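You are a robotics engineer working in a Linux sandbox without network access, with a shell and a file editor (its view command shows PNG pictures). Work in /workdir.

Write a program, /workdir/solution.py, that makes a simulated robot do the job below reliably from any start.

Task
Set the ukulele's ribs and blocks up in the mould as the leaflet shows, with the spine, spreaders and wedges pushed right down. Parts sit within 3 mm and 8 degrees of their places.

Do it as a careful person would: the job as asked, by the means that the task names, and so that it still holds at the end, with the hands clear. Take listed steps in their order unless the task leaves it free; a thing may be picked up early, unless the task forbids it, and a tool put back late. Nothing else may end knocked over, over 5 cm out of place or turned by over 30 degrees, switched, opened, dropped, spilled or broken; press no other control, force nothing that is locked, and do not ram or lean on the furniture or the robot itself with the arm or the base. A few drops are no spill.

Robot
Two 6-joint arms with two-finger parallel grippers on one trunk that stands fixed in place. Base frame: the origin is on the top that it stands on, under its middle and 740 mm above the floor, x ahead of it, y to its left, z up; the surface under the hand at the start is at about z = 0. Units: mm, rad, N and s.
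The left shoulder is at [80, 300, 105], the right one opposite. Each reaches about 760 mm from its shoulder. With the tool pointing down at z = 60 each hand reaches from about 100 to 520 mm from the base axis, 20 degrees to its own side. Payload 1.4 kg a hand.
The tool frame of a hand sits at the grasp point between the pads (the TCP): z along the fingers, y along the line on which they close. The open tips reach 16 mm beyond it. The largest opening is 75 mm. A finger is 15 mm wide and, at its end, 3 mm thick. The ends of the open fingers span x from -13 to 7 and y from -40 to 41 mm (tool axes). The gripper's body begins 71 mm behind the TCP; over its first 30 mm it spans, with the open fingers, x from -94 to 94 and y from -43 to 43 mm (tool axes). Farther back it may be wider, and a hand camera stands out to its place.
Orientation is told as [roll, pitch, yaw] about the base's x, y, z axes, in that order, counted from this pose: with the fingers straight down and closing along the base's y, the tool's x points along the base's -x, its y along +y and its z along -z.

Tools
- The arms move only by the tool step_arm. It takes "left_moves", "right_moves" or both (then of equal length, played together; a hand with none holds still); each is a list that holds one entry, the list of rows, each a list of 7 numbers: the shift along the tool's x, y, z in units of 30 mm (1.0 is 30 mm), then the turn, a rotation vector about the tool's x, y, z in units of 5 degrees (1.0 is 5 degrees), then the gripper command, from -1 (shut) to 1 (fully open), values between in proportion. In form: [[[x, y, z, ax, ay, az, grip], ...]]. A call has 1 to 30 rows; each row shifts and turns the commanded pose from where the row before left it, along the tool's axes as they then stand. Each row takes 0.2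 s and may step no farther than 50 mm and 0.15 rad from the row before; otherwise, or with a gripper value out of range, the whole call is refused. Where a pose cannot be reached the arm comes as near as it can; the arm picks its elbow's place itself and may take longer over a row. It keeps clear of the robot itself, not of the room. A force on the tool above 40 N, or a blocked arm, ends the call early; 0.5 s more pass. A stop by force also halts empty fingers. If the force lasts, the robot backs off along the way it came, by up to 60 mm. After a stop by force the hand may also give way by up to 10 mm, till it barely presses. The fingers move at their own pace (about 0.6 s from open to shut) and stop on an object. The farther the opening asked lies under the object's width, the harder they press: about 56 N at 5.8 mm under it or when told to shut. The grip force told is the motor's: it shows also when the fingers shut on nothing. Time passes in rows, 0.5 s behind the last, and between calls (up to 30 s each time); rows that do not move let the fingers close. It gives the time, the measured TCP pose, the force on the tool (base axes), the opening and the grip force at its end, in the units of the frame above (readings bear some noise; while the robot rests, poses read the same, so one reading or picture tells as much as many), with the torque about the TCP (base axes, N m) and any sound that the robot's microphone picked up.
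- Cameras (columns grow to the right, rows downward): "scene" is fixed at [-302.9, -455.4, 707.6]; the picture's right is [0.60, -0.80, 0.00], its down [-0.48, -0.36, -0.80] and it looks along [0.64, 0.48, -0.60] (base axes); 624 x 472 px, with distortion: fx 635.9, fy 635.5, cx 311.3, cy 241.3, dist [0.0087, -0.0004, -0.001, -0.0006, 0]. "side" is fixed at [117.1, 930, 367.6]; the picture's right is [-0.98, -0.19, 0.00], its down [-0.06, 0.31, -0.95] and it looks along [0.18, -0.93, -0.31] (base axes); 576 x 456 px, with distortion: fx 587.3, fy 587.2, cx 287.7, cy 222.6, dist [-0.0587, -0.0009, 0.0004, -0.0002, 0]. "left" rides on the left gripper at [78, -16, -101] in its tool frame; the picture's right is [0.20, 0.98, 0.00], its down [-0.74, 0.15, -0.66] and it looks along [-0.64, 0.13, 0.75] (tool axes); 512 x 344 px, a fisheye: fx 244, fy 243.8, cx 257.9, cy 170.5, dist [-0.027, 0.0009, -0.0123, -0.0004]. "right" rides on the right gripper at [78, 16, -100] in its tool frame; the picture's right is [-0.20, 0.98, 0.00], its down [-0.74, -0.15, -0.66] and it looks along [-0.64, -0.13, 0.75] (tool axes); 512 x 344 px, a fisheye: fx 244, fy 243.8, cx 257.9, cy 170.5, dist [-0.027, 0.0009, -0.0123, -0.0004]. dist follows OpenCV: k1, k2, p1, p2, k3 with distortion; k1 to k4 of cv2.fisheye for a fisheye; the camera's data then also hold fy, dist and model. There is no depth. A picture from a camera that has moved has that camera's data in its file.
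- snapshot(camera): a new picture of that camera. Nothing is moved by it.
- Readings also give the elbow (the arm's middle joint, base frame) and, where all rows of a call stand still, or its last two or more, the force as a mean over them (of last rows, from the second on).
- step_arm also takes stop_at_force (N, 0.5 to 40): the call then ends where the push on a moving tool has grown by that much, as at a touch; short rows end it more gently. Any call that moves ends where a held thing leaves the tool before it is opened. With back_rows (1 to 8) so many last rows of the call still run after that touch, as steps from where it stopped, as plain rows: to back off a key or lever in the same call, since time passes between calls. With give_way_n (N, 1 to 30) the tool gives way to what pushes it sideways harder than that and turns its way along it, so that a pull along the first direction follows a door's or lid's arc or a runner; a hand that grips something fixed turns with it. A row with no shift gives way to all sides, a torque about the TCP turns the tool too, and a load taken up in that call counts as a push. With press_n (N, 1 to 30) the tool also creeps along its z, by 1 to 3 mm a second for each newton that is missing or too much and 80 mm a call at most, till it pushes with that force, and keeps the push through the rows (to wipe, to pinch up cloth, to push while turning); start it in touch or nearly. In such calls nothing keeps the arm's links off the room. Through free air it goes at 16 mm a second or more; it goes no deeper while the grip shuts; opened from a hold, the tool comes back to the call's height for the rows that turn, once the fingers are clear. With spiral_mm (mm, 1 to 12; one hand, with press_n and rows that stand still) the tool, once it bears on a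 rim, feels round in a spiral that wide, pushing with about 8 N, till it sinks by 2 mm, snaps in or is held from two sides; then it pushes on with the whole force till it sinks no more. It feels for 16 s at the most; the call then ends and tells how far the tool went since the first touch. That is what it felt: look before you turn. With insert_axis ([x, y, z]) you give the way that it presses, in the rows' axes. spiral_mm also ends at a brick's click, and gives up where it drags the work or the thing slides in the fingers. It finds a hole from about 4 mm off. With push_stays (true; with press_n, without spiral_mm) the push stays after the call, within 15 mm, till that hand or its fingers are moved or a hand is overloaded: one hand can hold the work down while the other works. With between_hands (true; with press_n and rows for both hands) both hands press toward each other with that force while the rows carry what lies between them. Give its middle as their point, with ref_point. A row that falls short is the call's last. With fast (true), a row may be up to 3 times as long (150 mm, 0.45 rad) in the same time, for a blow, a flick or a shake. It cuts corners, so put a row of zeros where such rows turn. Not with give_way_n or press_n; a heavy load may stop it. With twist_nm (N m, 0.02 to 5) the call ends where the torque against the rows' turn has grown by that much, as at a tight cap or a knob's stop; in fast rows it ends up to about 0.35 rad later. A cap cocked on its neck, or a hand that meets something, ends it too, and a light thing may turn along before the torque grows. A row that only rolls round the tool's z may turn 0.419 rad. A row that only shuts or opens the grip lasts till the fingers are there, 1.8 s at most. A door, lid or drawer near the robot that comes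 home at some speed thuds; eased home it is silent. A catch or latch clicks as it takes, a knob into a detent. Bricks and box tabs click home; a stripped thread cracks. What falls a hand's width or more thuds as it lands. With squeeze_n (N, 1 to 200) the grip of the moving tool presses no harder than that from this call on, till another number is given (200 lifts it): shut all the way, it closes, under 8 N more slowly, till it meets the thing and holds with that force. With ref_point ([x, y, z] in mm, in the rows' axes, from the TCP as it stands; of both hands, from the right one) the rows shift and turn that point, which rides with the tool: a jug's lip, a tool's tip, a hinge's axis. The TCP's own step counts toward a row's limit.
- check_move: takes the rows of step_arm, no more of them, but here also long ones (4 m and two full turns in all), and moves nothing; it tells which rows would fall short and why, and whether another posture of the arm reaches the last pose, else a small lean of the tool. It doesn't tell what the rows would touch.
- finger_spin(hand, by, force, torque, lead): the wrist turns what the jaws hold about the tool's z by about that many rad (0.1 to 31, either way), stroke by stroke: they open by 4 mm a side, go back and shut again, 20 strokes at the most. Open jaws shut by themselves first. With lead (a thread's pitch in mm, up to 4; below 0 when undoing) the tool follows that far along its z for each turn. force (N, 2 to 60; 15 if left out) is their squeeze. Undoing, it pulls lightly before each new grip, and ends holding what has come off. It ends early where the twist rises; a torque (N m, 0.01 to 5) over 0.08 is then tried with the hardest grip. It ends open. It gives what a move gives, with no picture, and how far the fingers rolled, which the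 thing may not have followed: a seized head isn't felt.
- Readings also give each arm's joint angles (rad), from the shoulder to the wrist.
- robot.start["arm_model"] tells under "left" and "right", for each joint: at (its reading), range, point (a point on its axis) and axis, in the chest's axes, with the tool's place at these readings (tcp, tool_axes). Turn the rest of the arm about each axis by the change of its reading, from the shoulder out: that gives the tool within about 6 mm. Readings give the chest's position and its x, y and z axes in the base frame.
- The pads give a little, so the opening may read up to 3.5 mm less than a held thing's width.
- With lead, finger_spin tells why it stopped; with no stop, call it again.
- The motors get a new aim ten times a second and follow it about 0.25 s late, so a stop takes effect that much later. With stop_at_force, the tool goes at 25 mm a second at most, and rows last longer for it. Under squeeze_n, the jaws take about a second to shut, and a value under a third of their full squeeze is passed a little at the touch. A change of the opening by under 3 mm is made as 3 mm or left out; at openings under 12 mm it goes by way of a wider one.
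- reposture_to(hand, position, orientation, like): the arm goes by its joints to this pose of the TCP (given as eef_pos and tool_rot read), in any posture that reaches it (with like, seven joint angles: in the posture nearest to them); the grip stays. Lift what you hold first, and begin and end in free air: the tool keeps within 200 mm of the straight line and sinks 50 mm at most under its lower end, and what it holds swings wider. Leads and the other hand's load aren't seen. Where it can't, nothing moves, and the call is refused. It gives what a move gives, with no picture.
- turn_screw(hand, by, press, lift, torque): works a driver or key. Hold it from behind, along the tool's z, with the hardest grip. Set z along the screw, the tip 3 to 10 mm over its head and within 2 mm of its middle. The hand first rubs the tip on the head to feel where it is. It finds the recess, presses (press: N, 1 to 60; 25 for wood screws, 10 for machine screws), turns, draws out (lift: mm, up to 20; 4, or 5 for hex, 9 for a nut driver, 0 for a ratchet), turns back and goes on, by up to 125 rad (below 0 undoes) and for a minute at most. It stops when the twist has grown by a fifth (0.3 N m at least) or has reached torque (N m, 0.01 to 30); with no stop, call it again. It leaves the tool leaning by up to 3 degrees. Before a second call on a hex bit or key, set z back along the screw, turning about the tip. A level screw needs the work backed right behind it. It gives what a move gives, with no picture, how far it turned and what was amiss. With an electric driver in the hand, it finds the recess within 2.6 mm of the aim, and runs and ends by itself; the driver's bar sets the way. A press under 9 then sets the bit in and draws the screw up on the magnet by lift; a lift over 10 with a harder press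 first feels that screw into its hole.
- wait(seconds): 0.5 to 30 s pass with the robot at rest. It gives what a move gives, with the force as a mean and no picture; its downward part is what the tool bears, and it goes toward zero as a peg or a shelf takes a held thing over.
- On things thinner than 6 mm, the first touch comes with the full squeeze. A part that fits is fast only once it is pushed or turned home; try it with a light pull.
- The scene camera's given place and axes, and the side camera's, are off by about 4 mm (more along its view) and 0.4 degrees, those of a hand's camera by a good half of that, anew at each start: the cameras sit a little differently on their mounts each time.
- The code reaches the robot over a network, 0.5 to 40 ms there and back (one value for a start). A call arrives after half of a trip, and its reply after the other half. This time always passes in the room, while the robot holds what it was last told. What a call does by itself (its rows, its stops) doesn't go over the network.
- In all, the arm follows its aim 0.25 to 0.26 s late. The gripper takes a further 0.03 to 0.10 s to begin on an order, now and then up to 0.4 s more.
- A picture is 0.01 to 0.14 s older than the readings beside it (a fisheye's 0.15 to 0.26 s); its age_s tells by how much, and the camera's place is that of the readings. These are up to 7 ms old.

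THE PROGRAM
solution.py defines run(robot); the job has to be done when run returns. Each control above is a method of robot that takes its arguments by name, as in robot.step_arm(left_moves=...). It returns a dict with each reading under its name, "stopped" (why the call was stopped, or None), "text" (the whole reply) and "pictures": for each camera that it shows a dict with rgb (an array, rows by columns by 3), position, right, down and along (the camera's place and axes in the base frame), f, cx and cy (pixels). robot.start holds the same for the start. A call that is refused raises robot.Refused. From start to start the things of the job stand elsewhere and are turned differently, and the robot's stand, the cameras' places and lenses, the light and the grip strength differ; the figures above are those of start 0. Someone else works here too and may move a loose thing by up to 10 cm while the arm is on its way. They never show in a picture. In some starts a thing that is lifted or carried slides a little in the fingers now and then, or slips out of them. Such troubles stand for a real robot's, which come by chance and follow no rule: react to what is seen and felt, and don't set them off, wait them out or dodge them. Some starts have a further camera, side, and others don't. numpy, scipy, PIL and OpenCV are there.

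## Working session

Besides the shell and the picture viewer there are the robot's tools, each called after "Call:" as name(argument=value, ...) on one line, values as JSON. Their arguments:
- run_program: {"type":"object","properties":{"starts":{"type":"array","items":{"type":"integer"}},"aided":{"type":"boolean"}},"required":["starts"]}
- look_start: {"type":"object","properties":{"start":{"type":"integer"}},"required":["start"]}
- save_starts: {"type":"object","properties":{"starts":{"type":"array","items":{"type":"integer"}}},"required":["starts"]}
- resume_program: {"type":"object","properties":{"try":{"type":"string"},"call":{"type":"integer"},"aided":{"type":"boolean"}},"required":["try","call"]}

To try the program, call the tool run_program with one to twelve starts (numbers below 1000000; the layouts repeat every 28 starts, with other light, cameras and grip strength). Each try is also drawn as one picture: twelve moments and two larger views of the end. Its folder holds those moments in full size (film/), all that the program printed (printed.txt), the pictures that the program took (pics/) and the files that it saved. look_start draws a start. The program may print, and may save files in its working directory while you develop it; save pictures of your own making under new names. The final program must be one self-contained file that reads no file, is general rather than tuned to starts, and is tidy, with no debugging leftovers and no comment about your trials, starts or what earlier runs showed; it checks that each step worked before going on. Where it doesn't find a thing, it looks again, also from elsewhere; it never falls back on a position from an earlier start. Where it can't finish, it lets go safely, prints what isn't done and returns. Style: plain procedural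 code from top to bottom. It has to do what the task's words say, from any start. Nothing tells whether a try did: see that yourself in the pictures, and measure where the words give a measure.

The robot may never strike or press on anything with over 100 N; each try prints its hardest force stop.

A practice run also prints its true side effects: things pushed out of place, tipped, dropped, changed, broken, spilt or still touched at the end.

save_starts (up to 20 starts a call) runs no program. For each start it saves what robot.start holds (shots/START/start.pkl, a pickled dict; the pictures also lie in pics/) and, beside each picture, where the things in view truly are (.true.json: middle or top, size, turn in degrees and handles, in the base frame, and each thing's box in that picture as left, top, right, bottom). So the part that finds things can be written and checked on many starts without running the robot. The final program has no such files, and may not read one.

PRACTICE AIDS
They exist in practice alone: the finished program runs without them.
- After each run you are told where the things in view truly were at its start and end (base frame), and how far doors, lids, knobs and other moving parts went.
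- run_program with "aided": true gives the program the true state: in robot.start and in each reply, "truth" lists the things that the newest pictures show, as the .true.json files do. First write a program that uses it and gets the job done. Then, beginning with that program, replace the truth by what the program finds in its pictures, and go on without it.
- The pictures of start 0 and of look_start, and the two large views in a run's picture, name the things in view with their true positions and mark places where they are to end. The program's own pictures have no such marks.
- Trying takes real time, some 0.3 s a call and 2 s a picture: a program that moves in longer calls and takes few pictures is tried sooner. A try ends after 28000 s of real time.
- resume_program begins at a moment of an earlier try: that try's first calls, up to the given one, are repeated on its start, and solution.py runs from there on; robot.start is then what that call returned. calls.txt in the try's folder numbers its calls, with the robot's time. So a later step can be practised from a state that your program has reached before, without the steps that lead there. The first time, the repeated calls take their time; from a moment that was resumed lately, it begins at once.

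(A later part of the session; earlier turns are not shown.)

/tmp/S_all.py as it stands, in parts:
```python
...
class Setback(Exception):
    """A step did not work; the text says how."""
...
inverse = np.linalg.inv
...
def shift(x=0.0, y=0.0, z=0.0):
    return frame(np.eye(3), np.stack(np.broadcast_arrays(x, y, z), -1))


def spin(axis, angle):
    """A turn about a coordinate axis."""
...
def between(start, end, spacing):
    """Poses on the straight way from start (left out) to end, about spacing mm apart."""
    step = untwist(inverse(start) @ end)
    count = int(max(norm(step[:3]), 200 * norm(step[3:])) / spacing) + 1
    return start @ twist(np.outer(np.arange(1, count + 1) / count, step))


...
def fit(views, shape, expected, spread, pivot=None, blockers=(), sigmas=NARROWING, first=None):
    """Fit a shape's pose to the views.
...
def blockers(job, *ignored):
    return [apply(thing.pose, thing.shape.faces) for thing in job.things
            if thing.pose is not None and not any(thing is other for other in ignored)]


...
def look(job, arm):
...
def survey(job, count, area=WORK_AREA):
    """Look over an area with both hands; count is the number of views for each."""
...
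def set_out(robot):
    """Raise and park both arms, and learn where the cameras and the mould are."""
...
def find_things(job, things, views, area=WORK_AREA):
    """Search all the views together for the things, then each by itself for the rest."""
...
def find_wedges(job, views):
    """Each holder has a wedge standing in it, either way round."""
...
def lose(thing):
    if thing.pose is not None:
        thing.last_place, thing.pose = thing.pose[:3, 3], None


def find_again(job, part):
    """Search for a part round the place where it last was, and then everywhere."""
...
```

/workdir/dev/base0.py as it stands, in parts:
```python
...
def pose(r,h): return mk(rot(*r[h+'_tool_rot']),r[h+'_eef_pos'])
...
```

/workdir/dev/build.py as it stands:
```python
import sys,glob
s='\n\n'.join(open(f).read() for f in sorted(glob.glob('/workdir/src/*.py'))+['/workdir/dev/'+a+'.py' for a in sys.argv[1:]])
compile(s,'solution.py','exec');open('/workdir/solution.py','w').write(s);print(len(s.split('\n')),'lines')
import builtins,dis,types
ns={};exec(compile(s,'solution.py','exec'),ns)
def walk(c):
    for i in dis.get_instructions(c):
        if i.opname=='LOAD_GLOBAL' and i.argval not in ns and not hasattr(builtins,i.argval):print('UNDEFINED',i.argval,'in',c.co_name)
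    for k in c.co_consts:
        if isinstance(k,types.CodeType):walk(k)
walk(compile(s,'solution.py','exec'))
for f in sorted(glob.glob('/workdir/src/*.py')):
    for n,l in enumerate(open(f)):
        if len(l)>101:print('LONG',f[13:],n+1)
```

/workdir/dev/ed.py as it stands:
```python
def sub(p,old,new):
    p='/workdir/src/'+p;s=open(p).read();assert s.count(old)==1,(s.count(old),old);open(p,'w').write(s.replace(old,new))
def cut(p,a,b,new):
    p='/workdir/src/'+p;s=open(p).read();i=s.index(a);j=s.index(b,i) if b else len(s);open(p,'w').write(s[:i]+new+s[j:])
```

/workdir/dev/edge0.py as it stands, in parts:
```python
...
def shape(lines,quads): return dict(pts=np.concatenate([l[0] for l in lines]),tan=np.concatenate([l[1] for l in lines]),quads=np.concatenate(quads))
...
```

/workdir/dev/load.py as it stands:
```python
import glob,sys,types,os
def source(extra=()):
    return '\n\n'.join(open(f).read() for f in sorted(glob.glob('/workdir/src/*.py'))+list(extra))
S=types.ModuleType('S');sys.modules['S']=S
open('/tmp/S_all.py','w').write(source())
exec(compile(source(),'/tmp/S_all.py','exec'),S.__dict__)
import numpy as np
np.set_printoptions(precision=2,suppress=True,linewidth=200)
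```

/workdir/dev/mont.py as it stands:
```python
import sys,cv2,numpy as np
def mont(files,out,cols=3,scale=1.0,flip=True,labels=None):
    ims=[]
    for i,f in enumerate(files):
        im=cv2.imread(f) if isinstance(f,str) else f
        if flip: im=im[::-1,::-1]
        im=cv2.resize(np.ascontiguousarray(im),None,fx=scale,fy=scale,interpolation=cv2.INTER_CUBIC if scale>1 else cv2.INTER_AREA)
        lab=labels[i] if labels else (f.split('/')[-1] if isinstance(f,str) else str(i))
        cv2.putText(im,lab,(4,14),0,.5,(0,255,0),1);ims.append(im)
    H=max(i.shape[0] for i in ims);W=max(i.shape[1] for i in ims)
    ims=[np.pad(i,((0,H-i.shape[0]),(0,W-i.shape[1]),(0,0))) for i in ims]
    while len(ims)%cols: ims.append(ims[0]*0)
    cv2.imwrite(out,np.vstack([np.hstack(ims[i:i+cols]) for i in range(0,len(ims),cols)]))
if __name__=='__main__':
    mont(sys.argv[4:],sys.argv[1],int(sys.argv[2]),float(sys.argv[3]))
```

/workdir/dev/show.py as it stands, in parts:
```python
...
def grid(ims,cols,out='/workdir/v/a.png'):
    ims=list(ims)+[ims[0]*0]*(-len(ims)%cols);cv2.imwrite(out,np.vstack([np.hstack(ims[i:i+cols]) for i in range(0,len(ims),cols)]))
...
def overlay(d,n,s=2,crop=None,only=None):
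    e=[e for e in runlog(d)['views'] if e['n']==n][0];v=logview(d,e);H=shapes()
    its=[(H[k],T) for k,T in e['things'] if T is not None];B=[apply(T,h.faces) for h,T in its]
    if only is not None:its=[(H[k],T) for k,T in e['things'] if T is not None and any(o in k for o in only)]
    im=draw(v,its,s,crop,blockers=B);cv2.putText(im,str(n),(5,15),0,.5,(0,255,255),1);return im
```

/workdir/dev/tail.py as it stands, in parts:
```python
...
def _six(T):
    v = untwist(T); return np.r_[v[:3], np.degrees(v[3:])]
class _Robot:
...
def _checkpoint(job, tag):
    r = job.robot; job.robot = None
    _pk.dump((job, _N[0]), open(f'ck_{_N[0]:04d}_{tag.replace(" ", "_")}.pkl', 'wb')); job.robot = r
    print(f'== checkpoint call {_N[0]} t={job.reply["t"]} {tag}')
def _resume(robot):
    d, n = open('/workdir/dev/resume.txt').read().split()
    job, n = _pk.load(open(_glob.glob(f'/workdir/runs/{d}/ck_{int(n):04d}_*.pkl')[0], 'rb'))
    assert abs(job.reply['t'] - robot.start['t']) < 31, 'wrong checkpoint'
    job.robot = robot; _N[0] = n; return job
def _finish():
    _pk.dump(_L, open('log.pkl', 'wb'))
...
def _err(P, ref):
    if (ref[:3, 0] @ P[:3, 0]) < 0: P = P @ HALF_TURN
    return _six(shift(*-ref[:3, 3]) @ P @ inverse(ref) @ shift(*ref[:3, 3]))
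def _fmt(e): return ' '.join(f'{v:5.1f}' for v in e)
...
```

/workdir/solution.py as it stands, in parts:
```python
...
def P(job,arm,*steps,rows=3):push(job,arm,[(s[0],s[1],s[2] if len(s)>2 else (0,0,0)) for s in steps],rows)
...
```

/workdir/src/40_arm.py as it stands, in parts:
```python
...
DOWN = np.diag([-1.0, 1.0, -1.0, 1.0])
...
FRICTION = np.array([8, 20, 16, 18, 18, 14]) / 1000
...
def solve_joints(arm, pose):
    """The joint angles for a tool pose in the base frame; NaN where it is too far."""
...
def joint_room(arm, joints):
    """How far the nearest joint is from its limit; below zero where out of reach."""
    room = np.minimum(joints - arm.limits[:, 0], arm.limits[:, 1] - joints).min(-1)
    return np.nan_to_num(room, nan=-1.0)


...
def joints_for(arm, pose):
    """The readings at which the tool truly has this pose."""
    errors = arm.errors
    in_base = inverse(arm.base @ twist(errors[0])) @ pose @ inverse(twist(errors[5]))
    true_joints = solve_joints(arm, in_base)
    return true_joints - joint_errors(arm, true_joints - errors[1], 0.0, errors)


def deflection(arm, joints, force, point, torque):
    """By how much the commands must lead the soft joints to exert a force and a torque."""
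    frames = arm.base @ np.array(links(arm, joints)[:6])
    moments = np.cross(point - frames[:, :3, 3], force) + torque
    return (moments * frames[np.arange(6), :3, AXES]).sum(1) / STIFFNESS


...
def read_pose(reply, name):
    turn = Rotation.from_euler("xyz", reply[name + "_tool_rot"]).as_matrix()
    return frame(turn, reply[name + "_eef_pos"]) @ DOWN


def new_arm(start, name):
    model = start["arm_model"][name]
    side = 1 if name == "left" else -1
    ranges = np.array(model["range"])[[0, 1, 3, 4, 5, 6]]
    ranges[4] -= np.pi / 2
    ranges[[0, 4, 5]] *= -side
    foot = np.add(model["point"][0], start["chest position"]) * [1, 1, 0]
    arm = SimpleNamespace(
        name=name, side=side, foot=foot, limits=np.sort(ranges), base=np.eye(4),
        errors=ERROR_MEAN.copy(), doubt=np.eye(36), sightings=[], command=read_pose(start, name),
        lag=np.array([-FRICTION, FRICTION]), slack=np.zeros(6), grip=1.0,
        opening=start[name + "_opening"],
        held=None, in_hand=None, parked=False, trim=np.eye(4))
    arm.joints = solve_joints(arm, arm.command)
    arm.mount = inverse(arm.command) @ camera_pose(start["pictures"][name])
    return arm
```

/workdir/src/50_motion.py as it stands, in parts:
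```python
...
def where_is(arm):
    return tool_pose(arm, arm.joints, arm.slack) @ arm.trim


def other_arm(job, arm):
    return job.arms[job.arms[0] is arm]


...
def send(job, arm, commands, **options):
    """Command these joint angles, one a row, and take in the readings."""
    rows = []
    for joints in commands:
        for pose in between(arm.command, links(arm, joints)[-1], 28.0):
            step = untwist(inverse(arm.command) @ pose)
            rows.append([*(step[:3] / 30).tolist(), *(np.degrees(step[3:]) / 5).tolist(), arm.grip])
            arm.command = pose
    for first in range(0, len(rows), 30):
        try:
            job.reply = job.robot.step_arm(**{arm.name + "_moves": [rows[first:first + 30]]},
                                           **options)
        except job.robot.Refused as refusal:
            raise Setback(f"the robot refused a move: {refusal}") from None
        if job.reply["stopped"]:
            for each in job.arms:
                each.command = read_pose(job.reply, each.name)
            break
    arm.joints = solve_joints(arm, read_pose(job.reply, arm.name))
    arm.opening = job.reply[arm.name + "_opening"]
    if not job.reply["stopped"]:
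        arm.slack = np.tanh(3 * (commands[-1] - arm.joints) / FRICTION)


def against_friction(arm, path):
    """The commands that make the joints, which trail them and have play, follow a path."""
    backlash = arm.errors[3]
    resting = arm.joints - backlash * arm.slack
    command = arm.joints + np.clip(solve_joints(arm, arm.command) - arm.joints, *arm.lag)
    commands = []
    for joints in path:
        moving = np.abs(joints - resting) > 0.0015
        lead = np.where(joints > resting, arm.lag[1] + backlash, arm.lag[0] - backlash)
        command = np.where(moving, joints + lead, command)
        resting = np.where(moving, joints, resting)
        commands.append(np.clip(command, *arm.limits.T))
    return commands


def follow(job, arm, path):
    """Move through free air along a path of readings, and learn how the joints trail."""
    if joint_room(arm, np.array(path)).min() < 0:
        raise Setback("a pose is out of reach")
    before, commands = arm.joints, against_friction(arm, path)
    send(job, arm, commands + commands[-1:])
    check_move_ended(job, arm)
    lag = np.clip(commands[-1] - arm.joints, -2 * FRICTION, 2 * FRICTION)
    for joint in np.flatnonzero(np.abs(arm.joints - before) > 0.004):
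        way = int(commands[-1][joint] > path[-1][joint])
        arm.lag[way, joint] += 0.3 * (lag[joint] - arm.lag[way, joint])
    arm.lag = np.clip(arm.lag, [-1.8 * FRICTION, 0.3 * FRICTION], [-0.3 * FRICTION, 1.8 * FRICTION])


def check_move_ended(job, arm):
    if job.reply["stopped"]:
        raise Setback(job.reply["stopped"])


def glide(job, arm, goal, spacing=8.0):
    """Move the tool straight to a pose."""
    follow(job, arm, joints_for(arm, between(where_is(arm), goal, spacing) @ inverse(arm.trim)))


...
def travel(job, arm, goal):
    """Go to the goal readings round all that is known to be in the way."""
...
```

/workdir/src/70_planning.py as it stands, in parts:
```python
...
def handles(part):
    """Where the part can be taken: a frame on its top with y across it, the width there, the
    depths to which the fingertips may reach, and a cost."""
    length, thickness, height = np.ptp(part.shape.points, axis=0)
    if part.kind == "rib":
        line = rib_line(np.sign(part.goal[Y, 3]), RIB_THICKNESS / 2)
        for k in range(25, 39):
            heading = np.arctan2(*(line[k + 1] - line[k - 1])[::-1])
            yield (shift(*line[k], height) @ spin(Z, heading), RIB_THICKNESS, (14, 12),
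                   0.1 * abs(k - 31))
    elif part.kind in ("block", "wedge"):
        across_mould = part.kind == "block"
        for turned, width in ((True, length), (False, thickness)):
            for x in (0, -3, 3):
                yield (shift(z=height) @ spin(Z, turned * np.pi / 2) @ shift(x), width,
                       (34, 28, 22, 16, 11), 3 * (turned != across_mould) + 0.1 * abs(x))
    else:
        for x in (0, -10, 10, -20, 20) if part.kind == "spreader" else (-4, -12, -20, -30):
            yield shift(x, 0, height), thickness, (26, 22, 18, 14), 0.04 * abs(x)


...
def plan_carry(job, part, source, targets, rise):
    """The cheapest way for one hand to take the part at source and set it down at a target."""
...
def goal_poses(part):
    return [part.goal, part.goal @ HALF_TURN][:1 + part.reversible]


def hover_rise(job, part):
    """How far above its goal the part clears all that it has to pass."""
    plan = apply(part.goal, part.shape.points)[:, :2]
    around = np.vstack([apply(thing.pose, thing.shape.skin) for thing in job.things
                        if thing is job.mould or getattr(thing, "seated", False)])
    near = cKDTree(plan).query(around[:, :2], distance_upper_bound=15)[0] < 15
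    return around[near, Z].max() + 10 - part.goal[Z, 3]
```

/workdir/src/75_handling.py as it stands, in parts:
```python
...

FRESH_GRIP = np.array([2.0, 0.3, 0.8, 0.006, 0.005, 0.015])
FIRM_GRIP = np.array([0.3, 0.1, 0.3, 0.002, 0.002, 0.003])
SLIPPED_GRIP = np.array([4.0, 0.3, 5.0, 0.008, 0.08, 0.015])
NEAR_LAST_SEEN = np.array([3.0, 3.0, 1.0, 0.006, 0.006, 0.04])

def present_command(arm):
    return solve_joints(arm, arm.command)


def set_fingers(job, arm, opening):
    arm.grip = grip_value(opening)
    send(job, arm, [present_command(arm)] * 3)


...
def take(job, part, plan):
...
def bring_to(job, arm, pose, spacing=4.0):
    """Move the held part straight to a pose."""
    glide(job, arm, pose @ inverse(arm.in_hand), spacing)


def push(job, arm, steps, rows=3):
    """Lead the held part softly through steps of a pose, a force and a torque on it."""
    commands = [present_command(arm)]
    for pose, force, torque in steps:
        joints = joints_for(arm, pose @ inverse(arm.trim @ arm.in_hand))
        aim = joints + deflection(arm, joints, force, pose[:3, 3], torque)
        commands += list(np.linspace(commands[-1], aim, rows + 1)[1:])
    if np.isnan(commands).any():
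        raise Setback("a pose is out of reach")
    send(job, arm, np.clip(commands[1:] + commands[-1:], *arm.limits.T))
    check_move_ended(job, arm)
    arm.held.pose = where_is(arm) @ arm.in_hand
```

```bash
cd /workdir && python3 - <<'EOF'
import sys;sys.path.insert(0,'/workdir/dev')
from ed import *
sub('70_planning.py','range(25, 39)','range(30, 45)')
sub('70_planning.py','0.1 * abs(k - 31)','0.15 * abs(k - 38)')
cut('50_motion.py','def against_friction','def check_move_ended','''def against_friction(arm, path):
    """The commands that make the joints, which trail them and have play, follow a path;
    also the way, -1, 0 or 1, that each joint goes last."""
    backlash = arm.errors[3]
    resting = arm.joints - backlash * arm.slack
    command = arm.joints + np.clip(present_command(arm) - arm.lead - arm.joints, *arm.lag)
    commands, ways = [], np.zeros(6, int)
    for joints in path:
        moving = np.abs(joints - resting) > 0.0015
        ways = np.where(moving, np.sign(joints - resting), ways)
        lead = np.where(joints > resting, arm.lag[1] + backlash, arm.lag[0] - backlash)
        command = np.where(moving, joints + lead, command)
        resting = np.where(moving, joints, resting)
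        commands.append(command)
    return np.array(commands), ways


def follow(job, arm, path, lead=None):
    """Move along a path of readings. In free air, learn how the joints trail; in touch with
    something, let the commands run ahead by lead as well."""
    if joint_room(arm, np.array(path)).min() < 0:
        raise Setback("a pose is out of reach")
    free = lead is None and not arm.lead.any()
    commands, ways = against_friction(arm, path)
    commands = commands[[*range(len(path)), -1]]
    lead = np.zeros(6) if lead is None else lead
    commands += lead + np.outer(np.maximum(0, 2 - np.arange(len(commands))) / 3, arm.lead - lead)
    arm.lead = lead
    send(job, arm, np.clip(commands, *arm.limits.T))
    check_move_ended(job, arm)
    for joint in np.flatnonzero(ways * free):
        way = int(ways[joint] > 0)
        arm.lag[way, joint] += 0.5 * (commands[-1, joint] - arm.joints[joint] - arm.lag[way, joint])
    arm.lag = np.clip(arm.lag, [-2 * FRICTION, 0.3 * FRICTION], [-0.3 * FRICTION, 2 * FRICTION])


''')
sub('50_motion.py','def other_arm','''def present_command(arm):
    return solve_joints(arm, arm.command)


def other_arm''')
sub('50_motion.py','each.command = read_pose(job.reply, each.name)','each.command, each.lead = read_pose(job.reply, each.name), np.zeros(6)')
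sub('40_arm.py',", trim=np.eye(4))",", trim=np.eye(4), lead=np.zeros(6))")
cut('75_handling.py','def present_command','def set_fingers','')
sub('75_handling.py','[2.0, 0.3, 0.8, 0.006, 0.005, 0.015]','[2.0, 0.4, 0.8, 0.006, 0.005, 0.04]')
sub('75_handling.py','[4.0, 0.3, 5.0, 0.008, 0.08, 0.015]','[4.0, 0.4, 5.0, 0.008, 0.08, 0.03]')
cut('75_handling.py','def push',None,'''def push(job, arm, start, end, force, point):
    """Lead the held part from one pose to another while it pushes at a point with a force."""
    poses = between(start, end, 3.0)
    path = joints_for(arm, np.vstack([[start] * 3, poses]) @ inverse(arm.trim @ arm.in_hand))
    follow(job, arm, path, deflection(arm, path[-1], force, point, 0))
    arm.held.pose = where_is(arm) @ arm.in_hand
''')
EOF
cat > dev/exlib.py <<'EOF'
def AT(G,c,x=0,y=0,z=0,roll=0,pitch=0,yaw=0):
    c=np.array(c,float);return shift(*(c+[x,y,z]))@spin(X,np.radians(roll))@spin(Y,np.radians(pitch))@spin(Z,np.radians(yaw))@shift(*-c)@G
def E(job,arm,G,c,tag,probe=False):
    v=look(job,arm);p=arm.held;f_=lambda P:_six(shift(*-np.array(c))@P@inverse(G)@shift(*c));e=f_(p.pose);x=''
    if probe:
        f=fit([v],p.shape,p.pose,SLIPPED_GRIP,v.tool,blockers(job,p));x=f' | {_fmt(f_(f.pose))} q{f.quality:.2f} n{f.count:.0f}'
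    print(f' [{_N[0]}] {tag:7s}{_fmt(e)} q{v.quality:.2f}{"" if v.fixed else "FREE"} F{np.array(job.reply[arm.name+"_wrist_force"]).round().astype(int)}{x}');return e
def steer(job,arm,G,c,o,tag,tol=1.0,n=3):
    for k in range(n):
        bring_to(job,arm,AT(G,c,*o));e=E(job,arm,G,c,tag)
        if np.abs(e[:2]-o[:2]).max()<tol:break
    return e
def PU(job,arm,G,c,a,b,F,tag=None):
    push(job,arm,AT(G,c,*a),AT(G,c,*b),F,np.add(c,b[:3]))
    if tag:return E(job,arm,G,c,tag)
def fetch(job,p):
    plan=job.plan=plan_carry(job,p,p.pose,goal_poses(p),hover_rise(job,p));arm=plan.arm
    print('*',p.name,arm.name,f'cost {plan.cost:.1f} rise {plan.rise:.0f} tool',_six(plan.target@plan.hold@inverse(DOWN)).round())
    try:take(job,p,plan)
    except Setback as e:
        print('  setback',e);arm.held=None;lose(p);glide(job,arm,shift(z=30)@where_is(arm));find_again(job,p);print('  found',_fmt(_six(p.pose)),p.likeness);return fetch(job,p)
    print('  opening',arm.opening,'inhand',_fmt(_six(arm.in_hand@plan.hold)))
    travel(job,arm,joints_for(arm,shift(z=plan.rise)@plan.target@inverse(arm.in_hand)))
    E(job,arm,plan.target,plan.target[:3,3],'hover',True);_checkpoint(job,p.name+' hover');return arm,plan.target
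def release(job,arm,G):
    p=arm.held;push(job,arm,p.pose,p.pose,(0,0,-1),G[:3,3]);E(job,arm,G,G[:3,3],'relaxed',True);set_fingers(job,arm,job.plan.width+8);arm.held=None;glide(job,arm,shift(z=40)@where_is(arm))
    v=look(job,arm);f=fit([v],p.shape,p.pose,(2,2,2,.02,.02,.02),blockers=blockers(job,p));e=_err(f.pose,G);print('  final',round(f.quality,2),round(f.count),_fmt(e));p.pose=f.pose;p.seated=True
    _checkpoint(job,p.name+' done');assert np.abs(e[:3]).max()<3
def play(job,arm,G,f=3,down=-1):
    for F in((f,0,down),(-f,0,down),(0,f,down),(0,-f,down)):PU(job,arm,G,G[:3,3],(0,0,0),(0,0,0),F,str(F[:2]))
def begin(robot):
    job=set_out(robot);views=survey(job,5);find_things(job,job.parts[:8]+job.holders,views);job.holders.sort(key=lambda h:-h.pose[1,3]);find_wedges(job,views)
    print([(w.pose is not None and _six(w.pose).round(1)) for w in job.parts[8:]]);_checkpoint(job,'found');return job
def rib(job,arm,G):
    s=np.sign(G[1,3]);first=not any(p.seated for p in job.parts);y=(-2 if first else 1.2)*s;c=(-118,30*s,14)
    steer(job,arm,G,c,(2.5,y+1.5*s,60,0,-4),'high',1.5)
    steer(job,arm,G,c,(2.5,y,39,0,-4),'gate')
    bring_to(job,arm,AT(G,c,2.5,y,28,0,-4));e=E(job,arm,G,c,'in?');assert e[2]<33
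    e=PU(job,arm,G,c,(0,y,28,0,-4),(0,0,28,0,0),(-2,1.2*s,0),'level')
    e=PU(job,arm,G,G[:3,3],(0,0,28),(0,0,0),(0,1*s,-3),'down')
    PU(job,arm,G,G[:3,3],(0,0,0),(0,0,0),(0,5*s,-4),'wall')
EOF
python3 dev/build.py tail exlib ex11
```

```text
1589 lines
```

Call:
run_program(starts=[3])

```text
start 3: the program crashed; ended at 199 s after 101 calls; force stops 0; side effects: uk rib0 is still touched; picture: runs/020_start3/film.png
truly, at the start (base frame, mm): bent mahogany rib middle [351.0, -421.0, 28.0], turned -89.0 degrees; bent mahogany rib middle [360.0, -50.0, 28.0], turned 90.0 degrees; wide neck block middle [283.0, -384.0, 36.0], turned -115.0 degrees; narrow tail block middle [104.0, -100.0, 36.0], turned 137.0 degrees; notched spine middle [307.0, -558.0, 20.0], turned 7.0 degrees; long spreader middle [556.0, 35.0, 24.0], turned -173.0 degrees; short spreader middle [162.0, -469.0, 24.0], turned -20.0 degrees; medium spreader middle [200.0, 69.0, 24.0], turned -33.0 degrees; walnut wedge middle [425.0, -382.0, 48.0], turned 0.0 degrees; walnut wedge middle [425.0, -78.0, 48.0], turned 0.0 degrees; brass saddle middle [328.0, 250.0, 7.0], turned -90.0 degrees; black tailpiece middle [380.0, 190.0, 6.0], turned 0.0 degrees; silver bridge bar middle [437.0, 190.0, 6.0], turned 0.0 degrees; brass saddle middle [328.0, 202.0, 7.0], turned -90.0 degrees; brass thumb nut middle [278.0, 255.0, 5.0], turned -90.0 degrees; brass thumb nut middle [278.0, 206.0, 5.0], turned -90.0 degrees
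truly, at the end (base frame, mm): 
[array([  64.6,  152.8,    4.7,    0.2,    0.4, -178.6]), array([  64.7, -151.7,    4.1,    0. ,   -0.2,   -0.9])]
== checkpoint call 52 t=122.4 found
* left rib right cost 1.9 rise 46 tool [ -7.  63.  71.   0.   0. -33.]
  opening 1.5 inhand   2.6  -0.2   0.3   0.1   0.5   3.7
 [62] hover    0.7   0.8  44.5   0.3   0.3   0.2 q0.75 F[-1  0  2] |   0.5   0.5  43.7   0.3   0.5   0.1 q0.68 n192
== checkpoint call 62 t=156.7 left rib hover
 [64] high     1.4   2.9  58.1  -0.4  -3.5  -0.9 q0.80 F[ 1 -1 -2]
 [66] high     2.0  -0.4  60.0  -0.2  -3.8   0.3 q0.77 F[ 0  2 -2]
 [68] gate     1.8  -3.2  40.2   0.0  -3.7   0.6 q0.75 F[5 3 2]
 [70] gate     2.5  -1.3  38.5  -0.2  -3.9  -0.7 q0.77 F[4 3 2]
 [72] in?      2.8  -3.2  28.3  -0.1  -4.1   0.1 q0.74 F[5 4 1]
 [74] level   -0.5   0.6  26.9  -0.1  -0.1  -0.4 q0.80 F[-3 -2 -2]
 [76] down    -0.5   0.3   0.5  -0.2   0.8  -0.1 q0.81 F[ 3  0 10]
 [78] wall    -0.1   1.1   0.5   0.5   0.2   0.0 q0.80 F[ 3 -3  5]
 [80] relaxed -0.1   1.0   0.5   0.5   0.2   0.0 q0.81 F[4 2 2] |   0.1   0.8   0.2   0.4   0.2  -0.4 q0.70 n112
  final 0.75 132  -0.1   0.5  -0.1   0.1   0.1  -0.1
== checkpoint call 83 t=177.3 left rib done
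* right rib right cost 1.9 rise 65 tool [ -7. -63.  71.   0.   0.  33.]
  opening 1.2 inhand   1.0  -0.3   0.4  -0.0  -0.0  -2.0
 [93] hover   -0.9   2.1  63.5   0.0   0.5   0.0 q0.74 F[-4 -2 -4] |  -1.0   2.5  61.7  -0.1   0.8   0.6 q0.59 n99
== checkpoint call 93 t=193.1 right rib hover
 [95] high     1.4  -5.8  61.8  -0.0  -4.0   0.8 q0.74 F[4 2 2]
 [97] high     2.5  -3.0  60.3   0.0  -4.1  -0.4 q0.75 F[0 0 2]
 [99] gate     3.0  -0.4  39.6  -0.1  -4.1  -0.5 q0.75 F[1 0 2]
 [101] in?      2.5  -1.6  33.4  -0.1  -4.1   0.3 q0.74 F[2 0 8]
Traceback (most recent call last):
  File "solution.py", line 1586, in run
    arm,G=fetch(job,p);rib(job,arm,G);release(job,arm,G)
                       ~~~^^^^^^^^^^^
  File "solution.py", line 1575, in rib
    bring_to(job,arm,AT(G,c,2.5,y,28,0,-4));e=E(job,arm,G,c,'in?');assert e[2]<33
                                                                          ^^^^^^^
AssertionError
```

```bash
cd /workdir && python3 - <<'EOF'
import sys;sys.path.insert(0,'/workdir/dev')
from show import *
d='020_start3'
a=overlay(d,101,2,only=['rib','mould']);f=cv2.imread(sorted(glob.glob(f'runs/{d}/film/*.png'))[-1]);print(f.shape)
grid([a],1)
EOF
```

```text
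(400, 640, 3)
```

View /workdir/v/a.png

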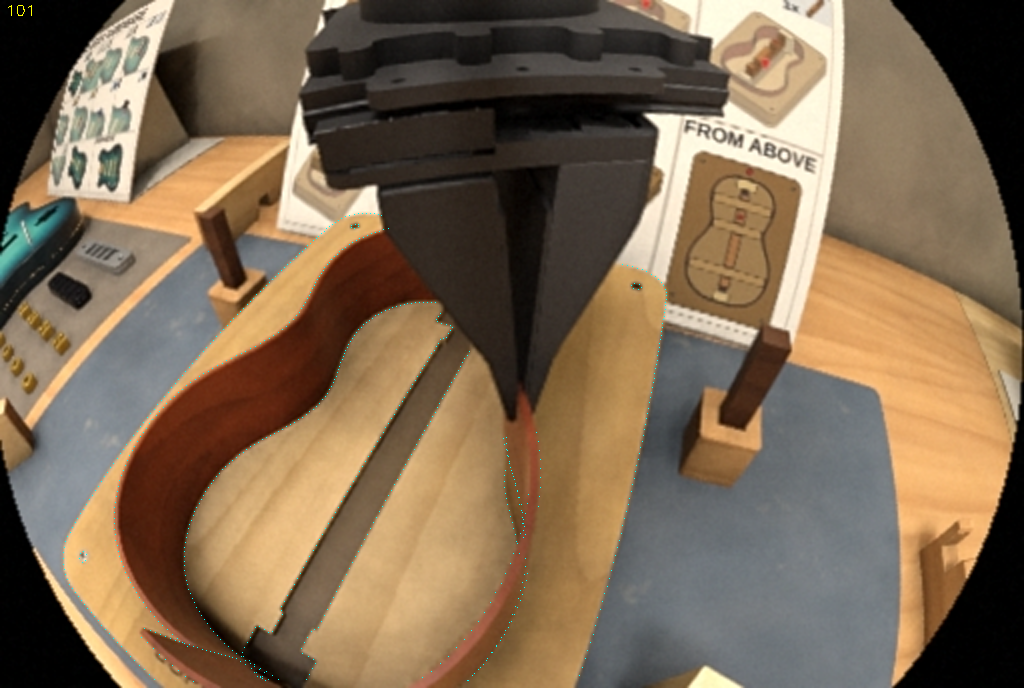

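```bash
cd /workdir && python3 - <<'EOF'
s=open('/workdir/dev/exlib.py').read()
s=s[:s.index('def rib(')]+'''def rib(job,arm,G,end=True):
    s=np.sign(G[1,3]);first=not any(p.seated for p in job.parts);y=(-3 if first else 0.3)*s;c=(-118,30*s,14)
    steer(job,arm,G,c,(1.5,y+3*s,60,0,-2),None,1.5)
    bring_to(job,arm,AT(G,c,1.5,y+3*s,42,0,-2))
    steer(job,arm,G,c,(1.5,y,39,0,-2),None)
    bring_to(job,arm,AT(G,c,1.5,y,31,0,-2));e=E(job,arm,G,c,'in?')
    F=(-2,0 if first else -1.0*s,0)
    push(job,arm,AT(G,c,0,y,31,0,-2),AT(G,c,0,y,30,0,0),F,(0,30*s,50));e=E(job,arm,G,c,'level')
    e=PU(job,arm,G,G[:3,3],(0,0,30),(0,0,20 if not end else 0),(0,0,-3),'down')
    if end:PU(job,arm,G,G[:3,3],(0,0,0),(0,0,0),(0,5*s,-4),'wall')
'''
s=s.replace("    print(f' [{_N[0]}] {tag:7s}","    if tag:print(f' [{_N[0]}] {tag:7s}").replace("x}');return e","x}')\n    return e")
open('/workdir/dev/exlib.py','w').write(s)
EOF
cat > dev/ex11.py <<'EOF'
def run(robot):
    robot=_Robot(robot);globals()['_VERBOSE']=False
    try:
        job=_resume(robot);arm=job.plan.arm;G=job.plan.target
        for k in range(4):
            rib(job,arm,G,False);bring_to(job,arm,shift(z=40)@arm.held.pose)
        rib(job,arm,G);release(job,arm,G)
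        fetch(job,job.parts[2])
    finally:_finish()
EOF
echo "020_start3 93" > dev/resume.txt; python3 dev/build.py tail exlib ex11
```

```text
1593 lines
```

Call:
resume_program(try="020_start3", call=93)

```text
start 3: the program ran to its end; ended at 284 s after 88 calls; force stops 0; side effects: uk neck is still touched; picture: runs/021_start3/film.png
truly, at the start (base frame, mm): bent mahogany rib middle [351.0, -421.0, 28.0], turned -89.0 degrees; bent mahogany rib middle [360.0, -50.0, 28.0], turned 90.0 degrees; wide neck block middle [283.0, -384.0, 36.0], turned -115.0 degrees; narrow tail block middle [104.0, -100.0, 36.0], turned 137.0 degrees; notched spine middle [307.0, -558.0, 20.0], turned 7.0 degrees; long spreader middle [556.0, 35.0, 24.0], turned -173.0 degrees; short spreader middle [162.0, -469.0, 24.0], turned -20.0 degrees; medium spreader middle [200.0, 69.0, 24.0], turned -33.0 degrees; walnut wedge middle [425.0, -382.0, 48.0], turned 0.0 degrees; walnut wedge middle [425.0, -78.0, 48.0], turned 0.0 degrees; brass saddle middle [328.0, 250.0, 7.0], turned -90.0 degrees; black tailpiece middle [380.0, 190.0, 6.0], turned 0.0 degrees; silver bridge bar middle [437.0, 190.0, 6.0], turned 0.0 degrees; brass saddle middle [328.0, 202.0, 7.0], turned -90.0 degrees; brass thumb nut middle [278.0, 255.0, 5.0], turned -90.0 degrees; brass thumb nut middle [278.0, 206.0, 5.0], turned -90.0 degrees
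truly, at the end (base frame, mm): bent mahogany rib middle [359.0, -271.0, 43.0], turned -90.0 degrees; bent mahogany rib middle [360.0, -189.0, 43.0], turned 90.0 degrees; wide neck block middle [464.0, -229.0, 120.0], turned -90.0 degrees; narrow tail block middle [104.0, -100.0, 36.0], turned 137.0 degrees; notched spine middle [307.0, -558.0, 20.0], turned 7.0 degrees; long spreader middle [556.0, 35.0, 24.0], turned -173.0 degrees; short spreader middle [162.0, -469.0, 24.0], turned -20.0 degrees; medium spreader middle [200.0, 69.0, 24.0], turned -33.0 degrees; walnut wedge middle [425.0, -382.0, 48.0], turned 0.0 degrees; walnut wedge middle [425.0, -78.0, 48.0], turned 0.0 degrees; leaflet middle [620.0, -228.0, 133.0], turned -91.0 degrees; teal bass body middle [345.0, 492.0, 33.0], turned -90.0 degrees; white spacer collar middle [227.0, 250.0, 4.0], turned -90.0 degrees; brass thumb nut middle [278.0, 255.0, 5.0], turned -90.0 degrees; white spacer collar middle [227.0, 198.0, 4.0], turned -90.0 degrees; brass saddle middle [328.0, 250.0, 7.0], turned -90.0 degrees
 [102] in?      0.2  -0.9  32.8  -0.1  -1.8   0.4 q0.72 F[0 0 1]
 [104] level   -0.8   1.8  30.0   0.6   0.1  -0.2 q0.74 F[-4  0 -2]
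 [106] down     0.1  -0.2  15.7  -0.5   0.4   0.5 q0.72 F[0 0 1]
 [116] in?      1.7  -0.8  34.8  -0.4  -2.1  -0.2 q0.74 F[2 1 6]
 [118] level   -0.6   1.1  29.4   0.5   0.3   0.4 q0.74 F[-4  0 -2]
 [120] down    -0.1   0.0  13.6  -0.1   0.6  -0.4 q0.74 F[0 1 2]
 [130] in?      0.8  -0.2  32.7   0.2  -1.8   0.2 q0.74 F[0 0 1]
 [132] level   -0.8   1.3  30.1  -0.0   0.1   0.3 q0.74 F[-3 -2 -2]
 [134] down    -0.4   0.9  14.1   0.2   0.7   0.2 q0.73 F[0 1 2]
 [144] in?      2.2  -1.3  33.1  -0.2  -1.9   0.0 q0.72 F[ 3  0 10]
 [146] level    0.4   1.9  30.4   0.4  -0.5   0.2 q0.74 F[-3  0 -1]
 [148] down     1.1   0.7  13.9  -0.0   0.1   0.4 q0.72 F[0 2 2]
 [160] in?      1.1   0.5  32.6   0.2  -2.3  -0.1 q0.74 F[5 2 2]
 [162] level    0.5   1.1  30.6   0.5   0.1   0.4 q0.73 F[-2  0 -2]
 [164] down    -1.3   0.4   1.2   0.1   0.4  -0.5 q0.74 F[3 2 9]
 [166] wall    -1.0  -0.5   1.6  -0.3   0.2  -0.1 q0.73 F[5 8 5]
 [168] relaxed -0.9  -0.4   1.5  -0.1   0.1  -0.1 q0.73 F[5 2 2] |  -1.2  -0.8  -0.7  -0.6   0.3  -0.1 q0.64 n82
  final 0.68 83  -0.7  -0.6   0.5  -0.6  -0.1  -0.0
== checkpoint call 171 t=269.6 right rib done
* neck block right cost 2.7 rise 69 tool [101.   0.  81.  -0. -16.  -0.]
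  opening 36.9 inhand  -0.3  -0.3  -0.1   0.0   0.1   0.6
 [181] hover   -0.6   1.5  72.8   0.4  -0.4  -0.1 q0.73 F[-6 -2 -4] |  -0.9   1.5  72.4   0.5   0.5  -0.1 q0.67 n95
== checkpoint call 181 t=284.0 neck block hover
```

```bash
cd /workdir && cat >> dev/exlib.py <<'EOF'
def block(job,arm,G):
    o=np.sign(G[0,3]);L,T,_=np.ptp(arm.held.shape.points,axis=0);c=(G[0,3]-o*T/2,-L/2,10);t=(3,-6*o)
    if arm.held.pose[2,3]>50:steer(job,arm,G,c,(-5*o,2,64,*t),None,2)
    bring_to(job,arm,AT(G,c,-4*o,2,12,*t));E(job,arm,G,c,None)
    steer(job,arm,G,c,(-1*o,2.5,8,*t),'gate')
    PU(job,arm,G,c,(0,2.5,8,*t),(0,2.5,0,*t),(1.5*o,0,0),'touch')
    PU(job,arm,G,c,(0,0,0,*t),(0,0,0,*t),(-2.5*o,-2.5,-2),'corner')
    PU(job,arm,G,c,(0,0,0,*t),(0,0,0,0,0),(-2*o,-2,-3),'level')
    return PU(job,arm,G,G[:3,3],(0,0,0),(0,0,0),(0,0,-6),'press')
EOF
cat > dev/ex11.py <<'EOF'
def run(robot):
    robot=_Robot(robot);globals()['_VERBOSE']=False
    try:
        job=_resume(robot);arm=job.plan.arm;G=job.plan.target
        for k in range(3):
            e=block(job,arm,G)
            if e[2]<2 and k==0:play(job,arm,G)
            if k<2:bring_to(job,arm,shift(z=15)@arm.held.pose)
        release(job,arm,G)
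        fetch(job,job.parts[3])
    finally:_finish()
EOF
echo "021_start3 181" > dev/resume.txt; python3 dev/build.py tail exlib ex11
```

```text
1604 lines
```

Call:
resume_program(try="021_start3", call=181)

```text
start 3: the program ran to its end; ended at 356 s after 67 calls; force stops 0; side effects: uk tail is still touched; picture: runs/022_start3/film.png
truly, at the start (base frame, mm): bent mahogany rib middle [351.0, -421.0, 28.0], turned -89.0 degrees; bent mahogany rib middle [360.0, -50.0, 28.0], turned 90.0 degrees; wide neck block middle [283.0, -384.0, 36.0], turned -115.0 degrees; narrow tail block middle [104.0, -100.0, 36.0], turned 137.0 degrees; notched spine middle [307.0, -558.0, 20.0], turned 7.0 degrees; long spreader middle [556.0, 35.0, 24.0], turned -173.0 degrees; short spreader middle [162.0, -469.0, 24.0], turned -20.0 degrees; medium spreader middle [200.0, 69.0, 24.0], turned -33.0 degrees; walnut wedge middle [425.0, -382.0, 48.0], turned 0.0 degrees; walnut wedge middle [425.0, -78.0, 48.0], turned 0.0 degrees; brass saddle middle [328.0, 250.0, 7.0], turned -90.0 degrees; black tailpiece middle [380.0, 190.0, 6.0], turned 0.0 degrees; silver bridge bar middle [437.0, 190.0, 6.0], turned 0.0 degrees; brass saddle middle [328.0, 202.0, 7.0], turned -90.0 degrees; brass thumb nut middle [278.0, 255.0, 5.0], turned -90.0 degrees; brass thumb nut middle [278.0, 206.0, 5.0], turned -90.0 degrees
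truly, at the end (base frame, mm): bent mahogany rib middle [360.0, -270.0, 43.0], turned -90.0 degrees; bent mahogany rib middle [360.0, -190.0, 43.0], turned 90.0 degrees; wide neck block middle [466.0, -230.0, 46.0], turned -89.0 degrees; narrow tail block middle [253.0, -232.0, 114.0], turned 90.0 degrees; notched spine middle [307.0, -558.0, 20.0], turned 7.0 degrees; long spreader middle [556.0, 35.0, 24.0], turned -173.0 degrees; short spreader middle [162.0, -469.0, 24.0], turned -20.0 degrees; medium spreader middle [200.0, 69.0, 24.0], turned -33.0 degrees; walnut wedge middle [425.0, -382.0, 48.0], turned 0.0 degrees; walnut wedge middle [425.0, -78.0, 48.0], turned 0.0 degrees; teal bass body middle [345.0, 492.0, 33.0], turned -90.0 degrees; white spacer collar middle [227.0, 250.0, 4.0], turned -90.0 degrees; brass saddle middle [328.0, 250.0, 7.0], turned -90.0 degrees; blue battery middle [272.0, 728.0, 9.0], turned -90.0 degrees; leaflet middle [620.0, -228.0, 133.0], turned -91.0 degrees; brass thumb nut middle [278.0, 108.0, 5.0], turned -90.0 degrees
 [187] gate     0.3   2.4   9.3   3.1  -6.3  -0.2 q0.75 F[-6 -2 -2]
 [189] gate     1.4   3.6   9.8   3.0  -6.5   0.4 q0.75 F[ 0 -1  3]
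 [191] gate    -2.2   3.5   8.4   3.0  -5.8   0.0 q0.73 F[0 1 1]
 [193] touch    1.6   2.2   4.2   3.1  -6.6  -0.6 q0.72 F[-3  1  2]
 [195] corner   0.7  -0.5  -1.0   3.0  -6.1   0.2 q0.70 F[1 4 8]
 [197] level   -0.5  -0.8  -0.9  -0.1  -0.3  -0.3 q0.70 F[-4  0  1]
 [199] press   -0.3  -0.8  -0.8  -0.3   0.0  -0.0 q0.71 F[-5  0  4]
 [201] (3, 0)   0.6  -0.6  -0.9  -0.3  -0.1   0.1 q0.70 F[-8 -2 -2]
 [203] (-3, 0) -0.6   0.1  -0.8  -0.1   0.1  -0.2 q0.71 F[ 5  0 -4]
 [205] (0, 3)  -0.2   0.4  -0.6   0.3   0.1   0.2 q0.71 F[ 0 -1 -4]
 [207] (0, -3) -0.4  -0.8  -0.3  -0.2   0.1  -0.2 q0.70 F[-2  2 -4]
 [212] gate    -1.6   1.6   7.6   2.9  -6.1  -0.4 q0.70 F[4 1 1]
 [214] touch    1.7   1.7   4.0   3.1  -6.3  -0.0 q0.70 F[-2  2  3]
 [216] corner  -0.6  -0.5  -1.1   3.0  -5.8  -0.1 q0.71 F[3 4 6]
 [218] level   -1.2  -0.8  -0.9  -0.2   0.1  -0.3 q0.71 F[-3  0  0]
 [220] press   -0.9  -0.7  -0.9  -0.2   0.3   0.0 q0.71 F[-5 -1  3]
 [225] gate    -0.1   2.6   9.3   3.2  -6.4  -0.1 q0.70 F[ 0 -1  2]
 [227] touch    1.0   3.0   2.1   2.9  -6.3  -0.4 q0.69 F[-1 -2  7]
 [229] corner  -0.9  -0.4  -1.1   3.4  -5.7  -0.1 q0.70 F[1 4 7]
 [231] level   -1.3  -0.8  -0.9  -0.1   0.2  -0.2 q0.71 F[-4  0  1]
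 [233] press   -1.1  -0.7  -0.9  -0.2   0.3   0.1 q0.71 F[-5 -2  4]
 [235] relaxed -1.0  -0.7  -0.9  -0.2   0.3   0.4 q0.70 F[-6 -1  0] |  -0.6  -0.8  -0.6  -0.3   0.2   0.5 q0.57 n94
  final 0.69 129  -0.3  -0.9  -0.8  -0.3  -0.7   0.5
== checkpoint call 238 t=339.2 neck block done
* tail block right cost 1.7 rise 69 tool [-104.   -0.   63.    0.    0.   -0.]
  opening 29.1 inhand   1.2   0.1  -1.9   0.0  -0.3   0.3
 [248] hover   -0.6  -1.7  68.1  -0.3  -0.0  -0.1 q0.71 F[-4  0 -2] |   0.1  -1.9  67.3  -0.4  -0.0   0.1 q0.60 n63
== checkpoint call 248 t=356.0 tail block hover
```

```bash
cd /workdir && cat >> dev/exlib.py <<'EOF'
def spine(job,arm,G):
    c=(-85.8,-9,10);t=(7,-0.5)
    bring_to(job,arm,AT(G,c,2.5,2.5,12,*t));E(job,arm,G,c,None)
    steer(job,arm,G,c,(2.5,2.5,7,*t),'gate')
    push(job,arm,AT(G,c,2.5,2.5,7,*t),AT(G,c,2.5,0,0,*t),(0,-1.5,-2),(-40,-9,10));E(job,arm,G,c,'wall')
    push(job,arm,AT(G,c,0,0,0,*t),AT(G,c,0,0,0,7,0),(-3,-3,-2),(0,-9,10));E(job,arm,G,c,'corner')
    push(job,arm,AT(G,c,0,0,0,7,0),G,(-1.5,-2,-3),(0,-9,10));E(job,arm,G,c,'level')
    return PU(job,arm,G,G[:3,3],(0,0,0),(0,0,0),(0,0,-10),'press')
def spreader(job,arm,G):
    L=np.ptp(arm.held.shape.points[:,0]);c=(G[0,3],-L/2,14);t=(2.5,0)
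    steer(job,arm,G,c,(0,1.5,59,*t),'gate')
    bring_to(job,arm,AT(G,c,0,1.5,51,*t));E(job,arm,G,c,'in?')
    PU(job,arm,G,c,(0,0,51,*t),(0,0,48,0,0),(0,-1.5,0),'level')
    c=(G[0,3]-8,0,31.5);t=(0,-5)
    bring_to(job,arm,AT(G,c,0,0,40));E(job,arm,G,c,'free')
    steer(job,arm,G,c,(2,0,22,*t),'gate2')
    PU(job,arm,G,c,(2,0,22,*t),(0,0,15,*t),(-2,0,-2),'corner')
    PU(job,arm,G,c,(0,0,15,*t),(0,0,12,0,0),(-1.5,0,-3),'level')
    PU(job,arm,G,G[:3,3],(0,0,12),(0,0,0),(0,0,-4),'down')
    return PU(job,arm,G,G[:3,3],(0,0,0),(0,0,0),(0,0,-15),'press')
EOF
cat > dev/ex11.py <<'EOF'
def run(robot):
    robot=_Robot(robot);globals()['_VERBOSE']=False
    try:
        job=_resume(robot);arm=job.plan.arm;G=job.plan.target
        block(job,arm,G);release(job,arm,G)
        arm,G=fetch(job,job.parts[4])
        for k in range(3):
            e=spine(job,arm,G)
            if e[2]<2 and k==0:play(job,arm,G)
            if k<2:bring_to(job,arm,shift(z=15)@arm.held.pose)
        release(job,arm,G)
        arm,G=fetch(job,job.parts[5]);spreader(job,arm,G);release(job,arm,G)
    finally:_finish()
EOF
echo "022_start3 248" > dev/resume.txt; python3 dev/build.py tail exlib ex11
```

```text
1626 lines
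```

Call:
resume_program(try="022_start3", call=248)

```text
start 3: the program crashed; ended at 450 s after 84 calls; force stops 0; side effects: none; picture: runs/023_start3/film.png
truly, at the start (base frame, mm): bent mahogany rib middle [351.0, -421.0, 28.0], turned -89.0 degrees; bent mahogany rib middle [360.0, -50.0, 28.0], turned 90.0 degrees; wide neck block middle [283.0, -384.0, 36.0], turned -115.0 degrees; narrow tail block middle [104.0, -100.0, 36.0], turned 137.0 degrees; notched spine middle [307.0, -558.0, 20.0], turned 7.0 degrees; long spreader middle [556.0, 35.0, 24.0], turned -173.0 degrees; short spreader middle [162.0, -469.0, 24.0], turned -20.0 degrees; medium spreader middle [200.0, 69.0, 24.0], turned -33.0 degrees; walnut wedge middle [425.0, -382.0, 48.0], turned 0.0 degrees; walnut wedge middle [425.0, -78.0, 48.0], turned 0.0 degrees; brass saddle middle [328.0, 250.0, 7.0], turned -90.0 degrees; black tailpiece middle [380.0, 190.0, 6.0], turned 0.0 degrees; silver bridge bar middle [437.0, 190.0, 6.0], turned 0.0 degrees; brass saddle middle [328.0, 202.0, 7.0], turned -90.0 degrees; brass thumb nut middle [278.0, 255.0, 5.0], turned -90.0 degrees; brass thumb nut middle [278.0, 206.0, 5.0], turned -90.0 degrees
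truly, at the end (base frame, mm): bent mahogany rib middle [359.0, -270.0, 43.0], turned -90.0 degrees; bent mahogany rib middle [359.0, -190.0, 43.0], turned 90.0 degrees; wide neck block middle [466.0, -230.0, 46.0], turned -89.0 degrees; narrow tail block middle [253.0, -231.0, 46.0], turned 90.0 degrees; notched spine middle [354.0, -240.0, 35.0], turned 0.0 degrees; long spreader middle [556.0, 35.0, 24.0], turned -173.0 degrees; short spreader middle [162.0, -469.0, 24.0], turned -20.0 degrees; medium spreader middle [200.0, 69.0, 24.0], turned -33.0 degrees; walnut wedge middle [425.0, -382.0, 48.0], turned 0.0 degrees; walnut wedge middle [425.0, -78.0, 48.0], turned 0.0 degrees; teal bass body middle [345.0, 492.0, 33.0], turned -90.0 degrees; leaflet middle [620.0, -228.0, 133.0], turned -91.0 degrees; white spacer collar middle [227.0, 250.0, 4.0], turned -90.0 degrees; white spacer collar middle [227.0, 198.0, 4.0], turned -90.0 degrees; brass saddle middle [328.0, 250.0, 7.0], turned -90.0 degrees; blue battery middle [272.0, 728.0, 9.0], turned -90.0 degrees
0.4  -0.6   0.1   0.0   0.1
== checkpoint call 267 t=377.1 tail block done
* spine right cost 1.1 rise 81 tool [-4.  0. 40.  0.  0.  0.]
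  opening 17.4 inhand  -1.5  -0.4  -0.4  -0.1  -0.4   0.1
 [277] hover    0.6   1.9  80.3   0.4   0.2   0.1 q0.74 F[ 0 -1  1] |   0.8   1.9  80.8   0.4  -0.4   0.2 q0.63 n177
== checkpoint call 277 t=394.9 spine hover
 [281] gate     2.5   2.2   6.1   7.0  -0.3   0.1 q0.71 F[5 2 0]
 [283] wall     4.2  -0.7   1.3   7.0  -0.7   0.2 q0.73 F[0 2 8]
 [285] corner  -1.2  -0.2   1.1   7.3   0.2   0.1 q0.72 F[-2  2 -1]
 [287] level   -1.1  -0.8  -0.3   0.0   0.4   0.1 q0.74 F[-3  0  1]
 [289] press   -0.9  -0.6  -0.9  -0.3   0.3   0.2 q0.73 F[2 0 3]
 [291] (3, 0)   0.2  -0.5  -0.6  -0.0   0.1  -0.0 q0.73 F[-2  1 -3]
 [293] (-3, 0) -1.0  -0.4  -0.6   0.2  -0.0  -0.2 q0.71 F[ 7  1 -1]
 [295] (0, 3)  -1.1   0.8  -0.9  -0.2   0.3   0.1 q0.70 F[-5 -5 -3]
 [297] (0, -3)  0.2  -0.3  -0.4   0.0   0.1   0.4 q0.71 F[-1  3 -3]
 [302] gate     3.0   3.3   7.2   7.3  -0.9   0.1 q0.71 F[1 2 1]
 [304] wall     2.0  -0.4   0.5   6.5  -0.6   0.1 q0.72 F[-1  3  6]
 [306] corner  -1.1  -0.5  -0.2   7.1   0.5   0.3 q0.72 F[-2  4 -1]
 [308] level   -0.8  -0.8  -0.7  -0.1   0.3   0.0 q0.74 F[-2  0  2]
 [310] press   -0.9  -0.7  -1.2  -0.3   0.3   0.2 q0.73 F[3 1 2]
 [315] gate     1.4   2.1   7.1   7.0  -0.6   0.1 q0.72 F[0 0 1]
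 [317] gate     0.9   2.7   6.3   7.0  -0.3  -0.3 q0.72 F[-6  0 -1]
 [319] gate     2.0   2.4   6.1   7.2  -0.1  -0.1 q0.71 F[-4  1 -2]
 [321] wall     3.5  -7.9   1.8   5.0  -0.9   0.4 q0.72 F[1 2 9]
 [323] corner  -4.9  -9.5   3.8   5.0   0.4  -0.1 q0.72 F[-4  2  3]
 [325] level   -5.7  -9.4   5.5  -2.1   1.3  -0.3 q0.73 F[-2 -2  3]
 [327] press   -5.8  -9.7   3.3  -2.2   1.3  -0.2 q0.73 F[ 2 -1 18]
 [329] relaxed -5.8  -9.7   3.3  -2.2   1.2  -0.2 q0.72 F[ 0 -2  7] |  -5.0  -9.8   3.7  -2.3  -0.6  -0.1 q0.64 n171
  final 0.6 250  -5.0 -10.2   3.1  -0.5  -0.7  -0.2
== checkpoint call 332 t=450.1 spine done
Traceback (most recent call last):
  File "solution.py", line 1623, in run
    release(job,arm,G)
    ~~~~~~~^^^^^^^^^^^
  File "solution.py", line 1566, in release
    _checkpoint(job,p.name+' done');assert np.abs(e[:3]).max()<3
                                           ^^^^^^^^^^^^^^^^^^^^^
AssertionError
```

```bash
cd /workdir && python3 - <<'EOF'
s=open('/workdir/dev/exlib.py').read()
s=s.replace("""    push(job,arm,AT(G,c,2.5,2.5,7,*t),AT(G,c,2.5,0,0,*t),(0,-1.5,-2),(-40,-9,10));E(job,arm,G,c,'wall')
""","""    bring_to(job,arm,AT(G,c,2.5,2.5,0,*t));E(job,arm,G,c,'in?')
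    push(job,arm,AT(G,c,2.5,0,0,*t),AT(G,c,2.5,0,0,*t),(0,-2,-2),(-40,-9,10))
""")
open('/workdir/dev/exlib.py','w').write(s)
EOF
cat > dev/ex11.py <<'EOF'
def run(robot):
    robot=_Robot(robot);globals()['_VERBOSE']=False
    try:
        job=_resume(robot);arm=job.plan.arm;G=job.plan.target
        spine(job,arm,G);release(job,arm,G)
        for p in job.parts[5:7]:arm,G=fetch(job,p);spreader(job,arm,G);release(job,arm,G)
    finally:_finish()
EOF
echo "023_start3 277" > dev/resume.txt; python3 dev/build.py tail exlib ex11
```

```text
1621 lines
```

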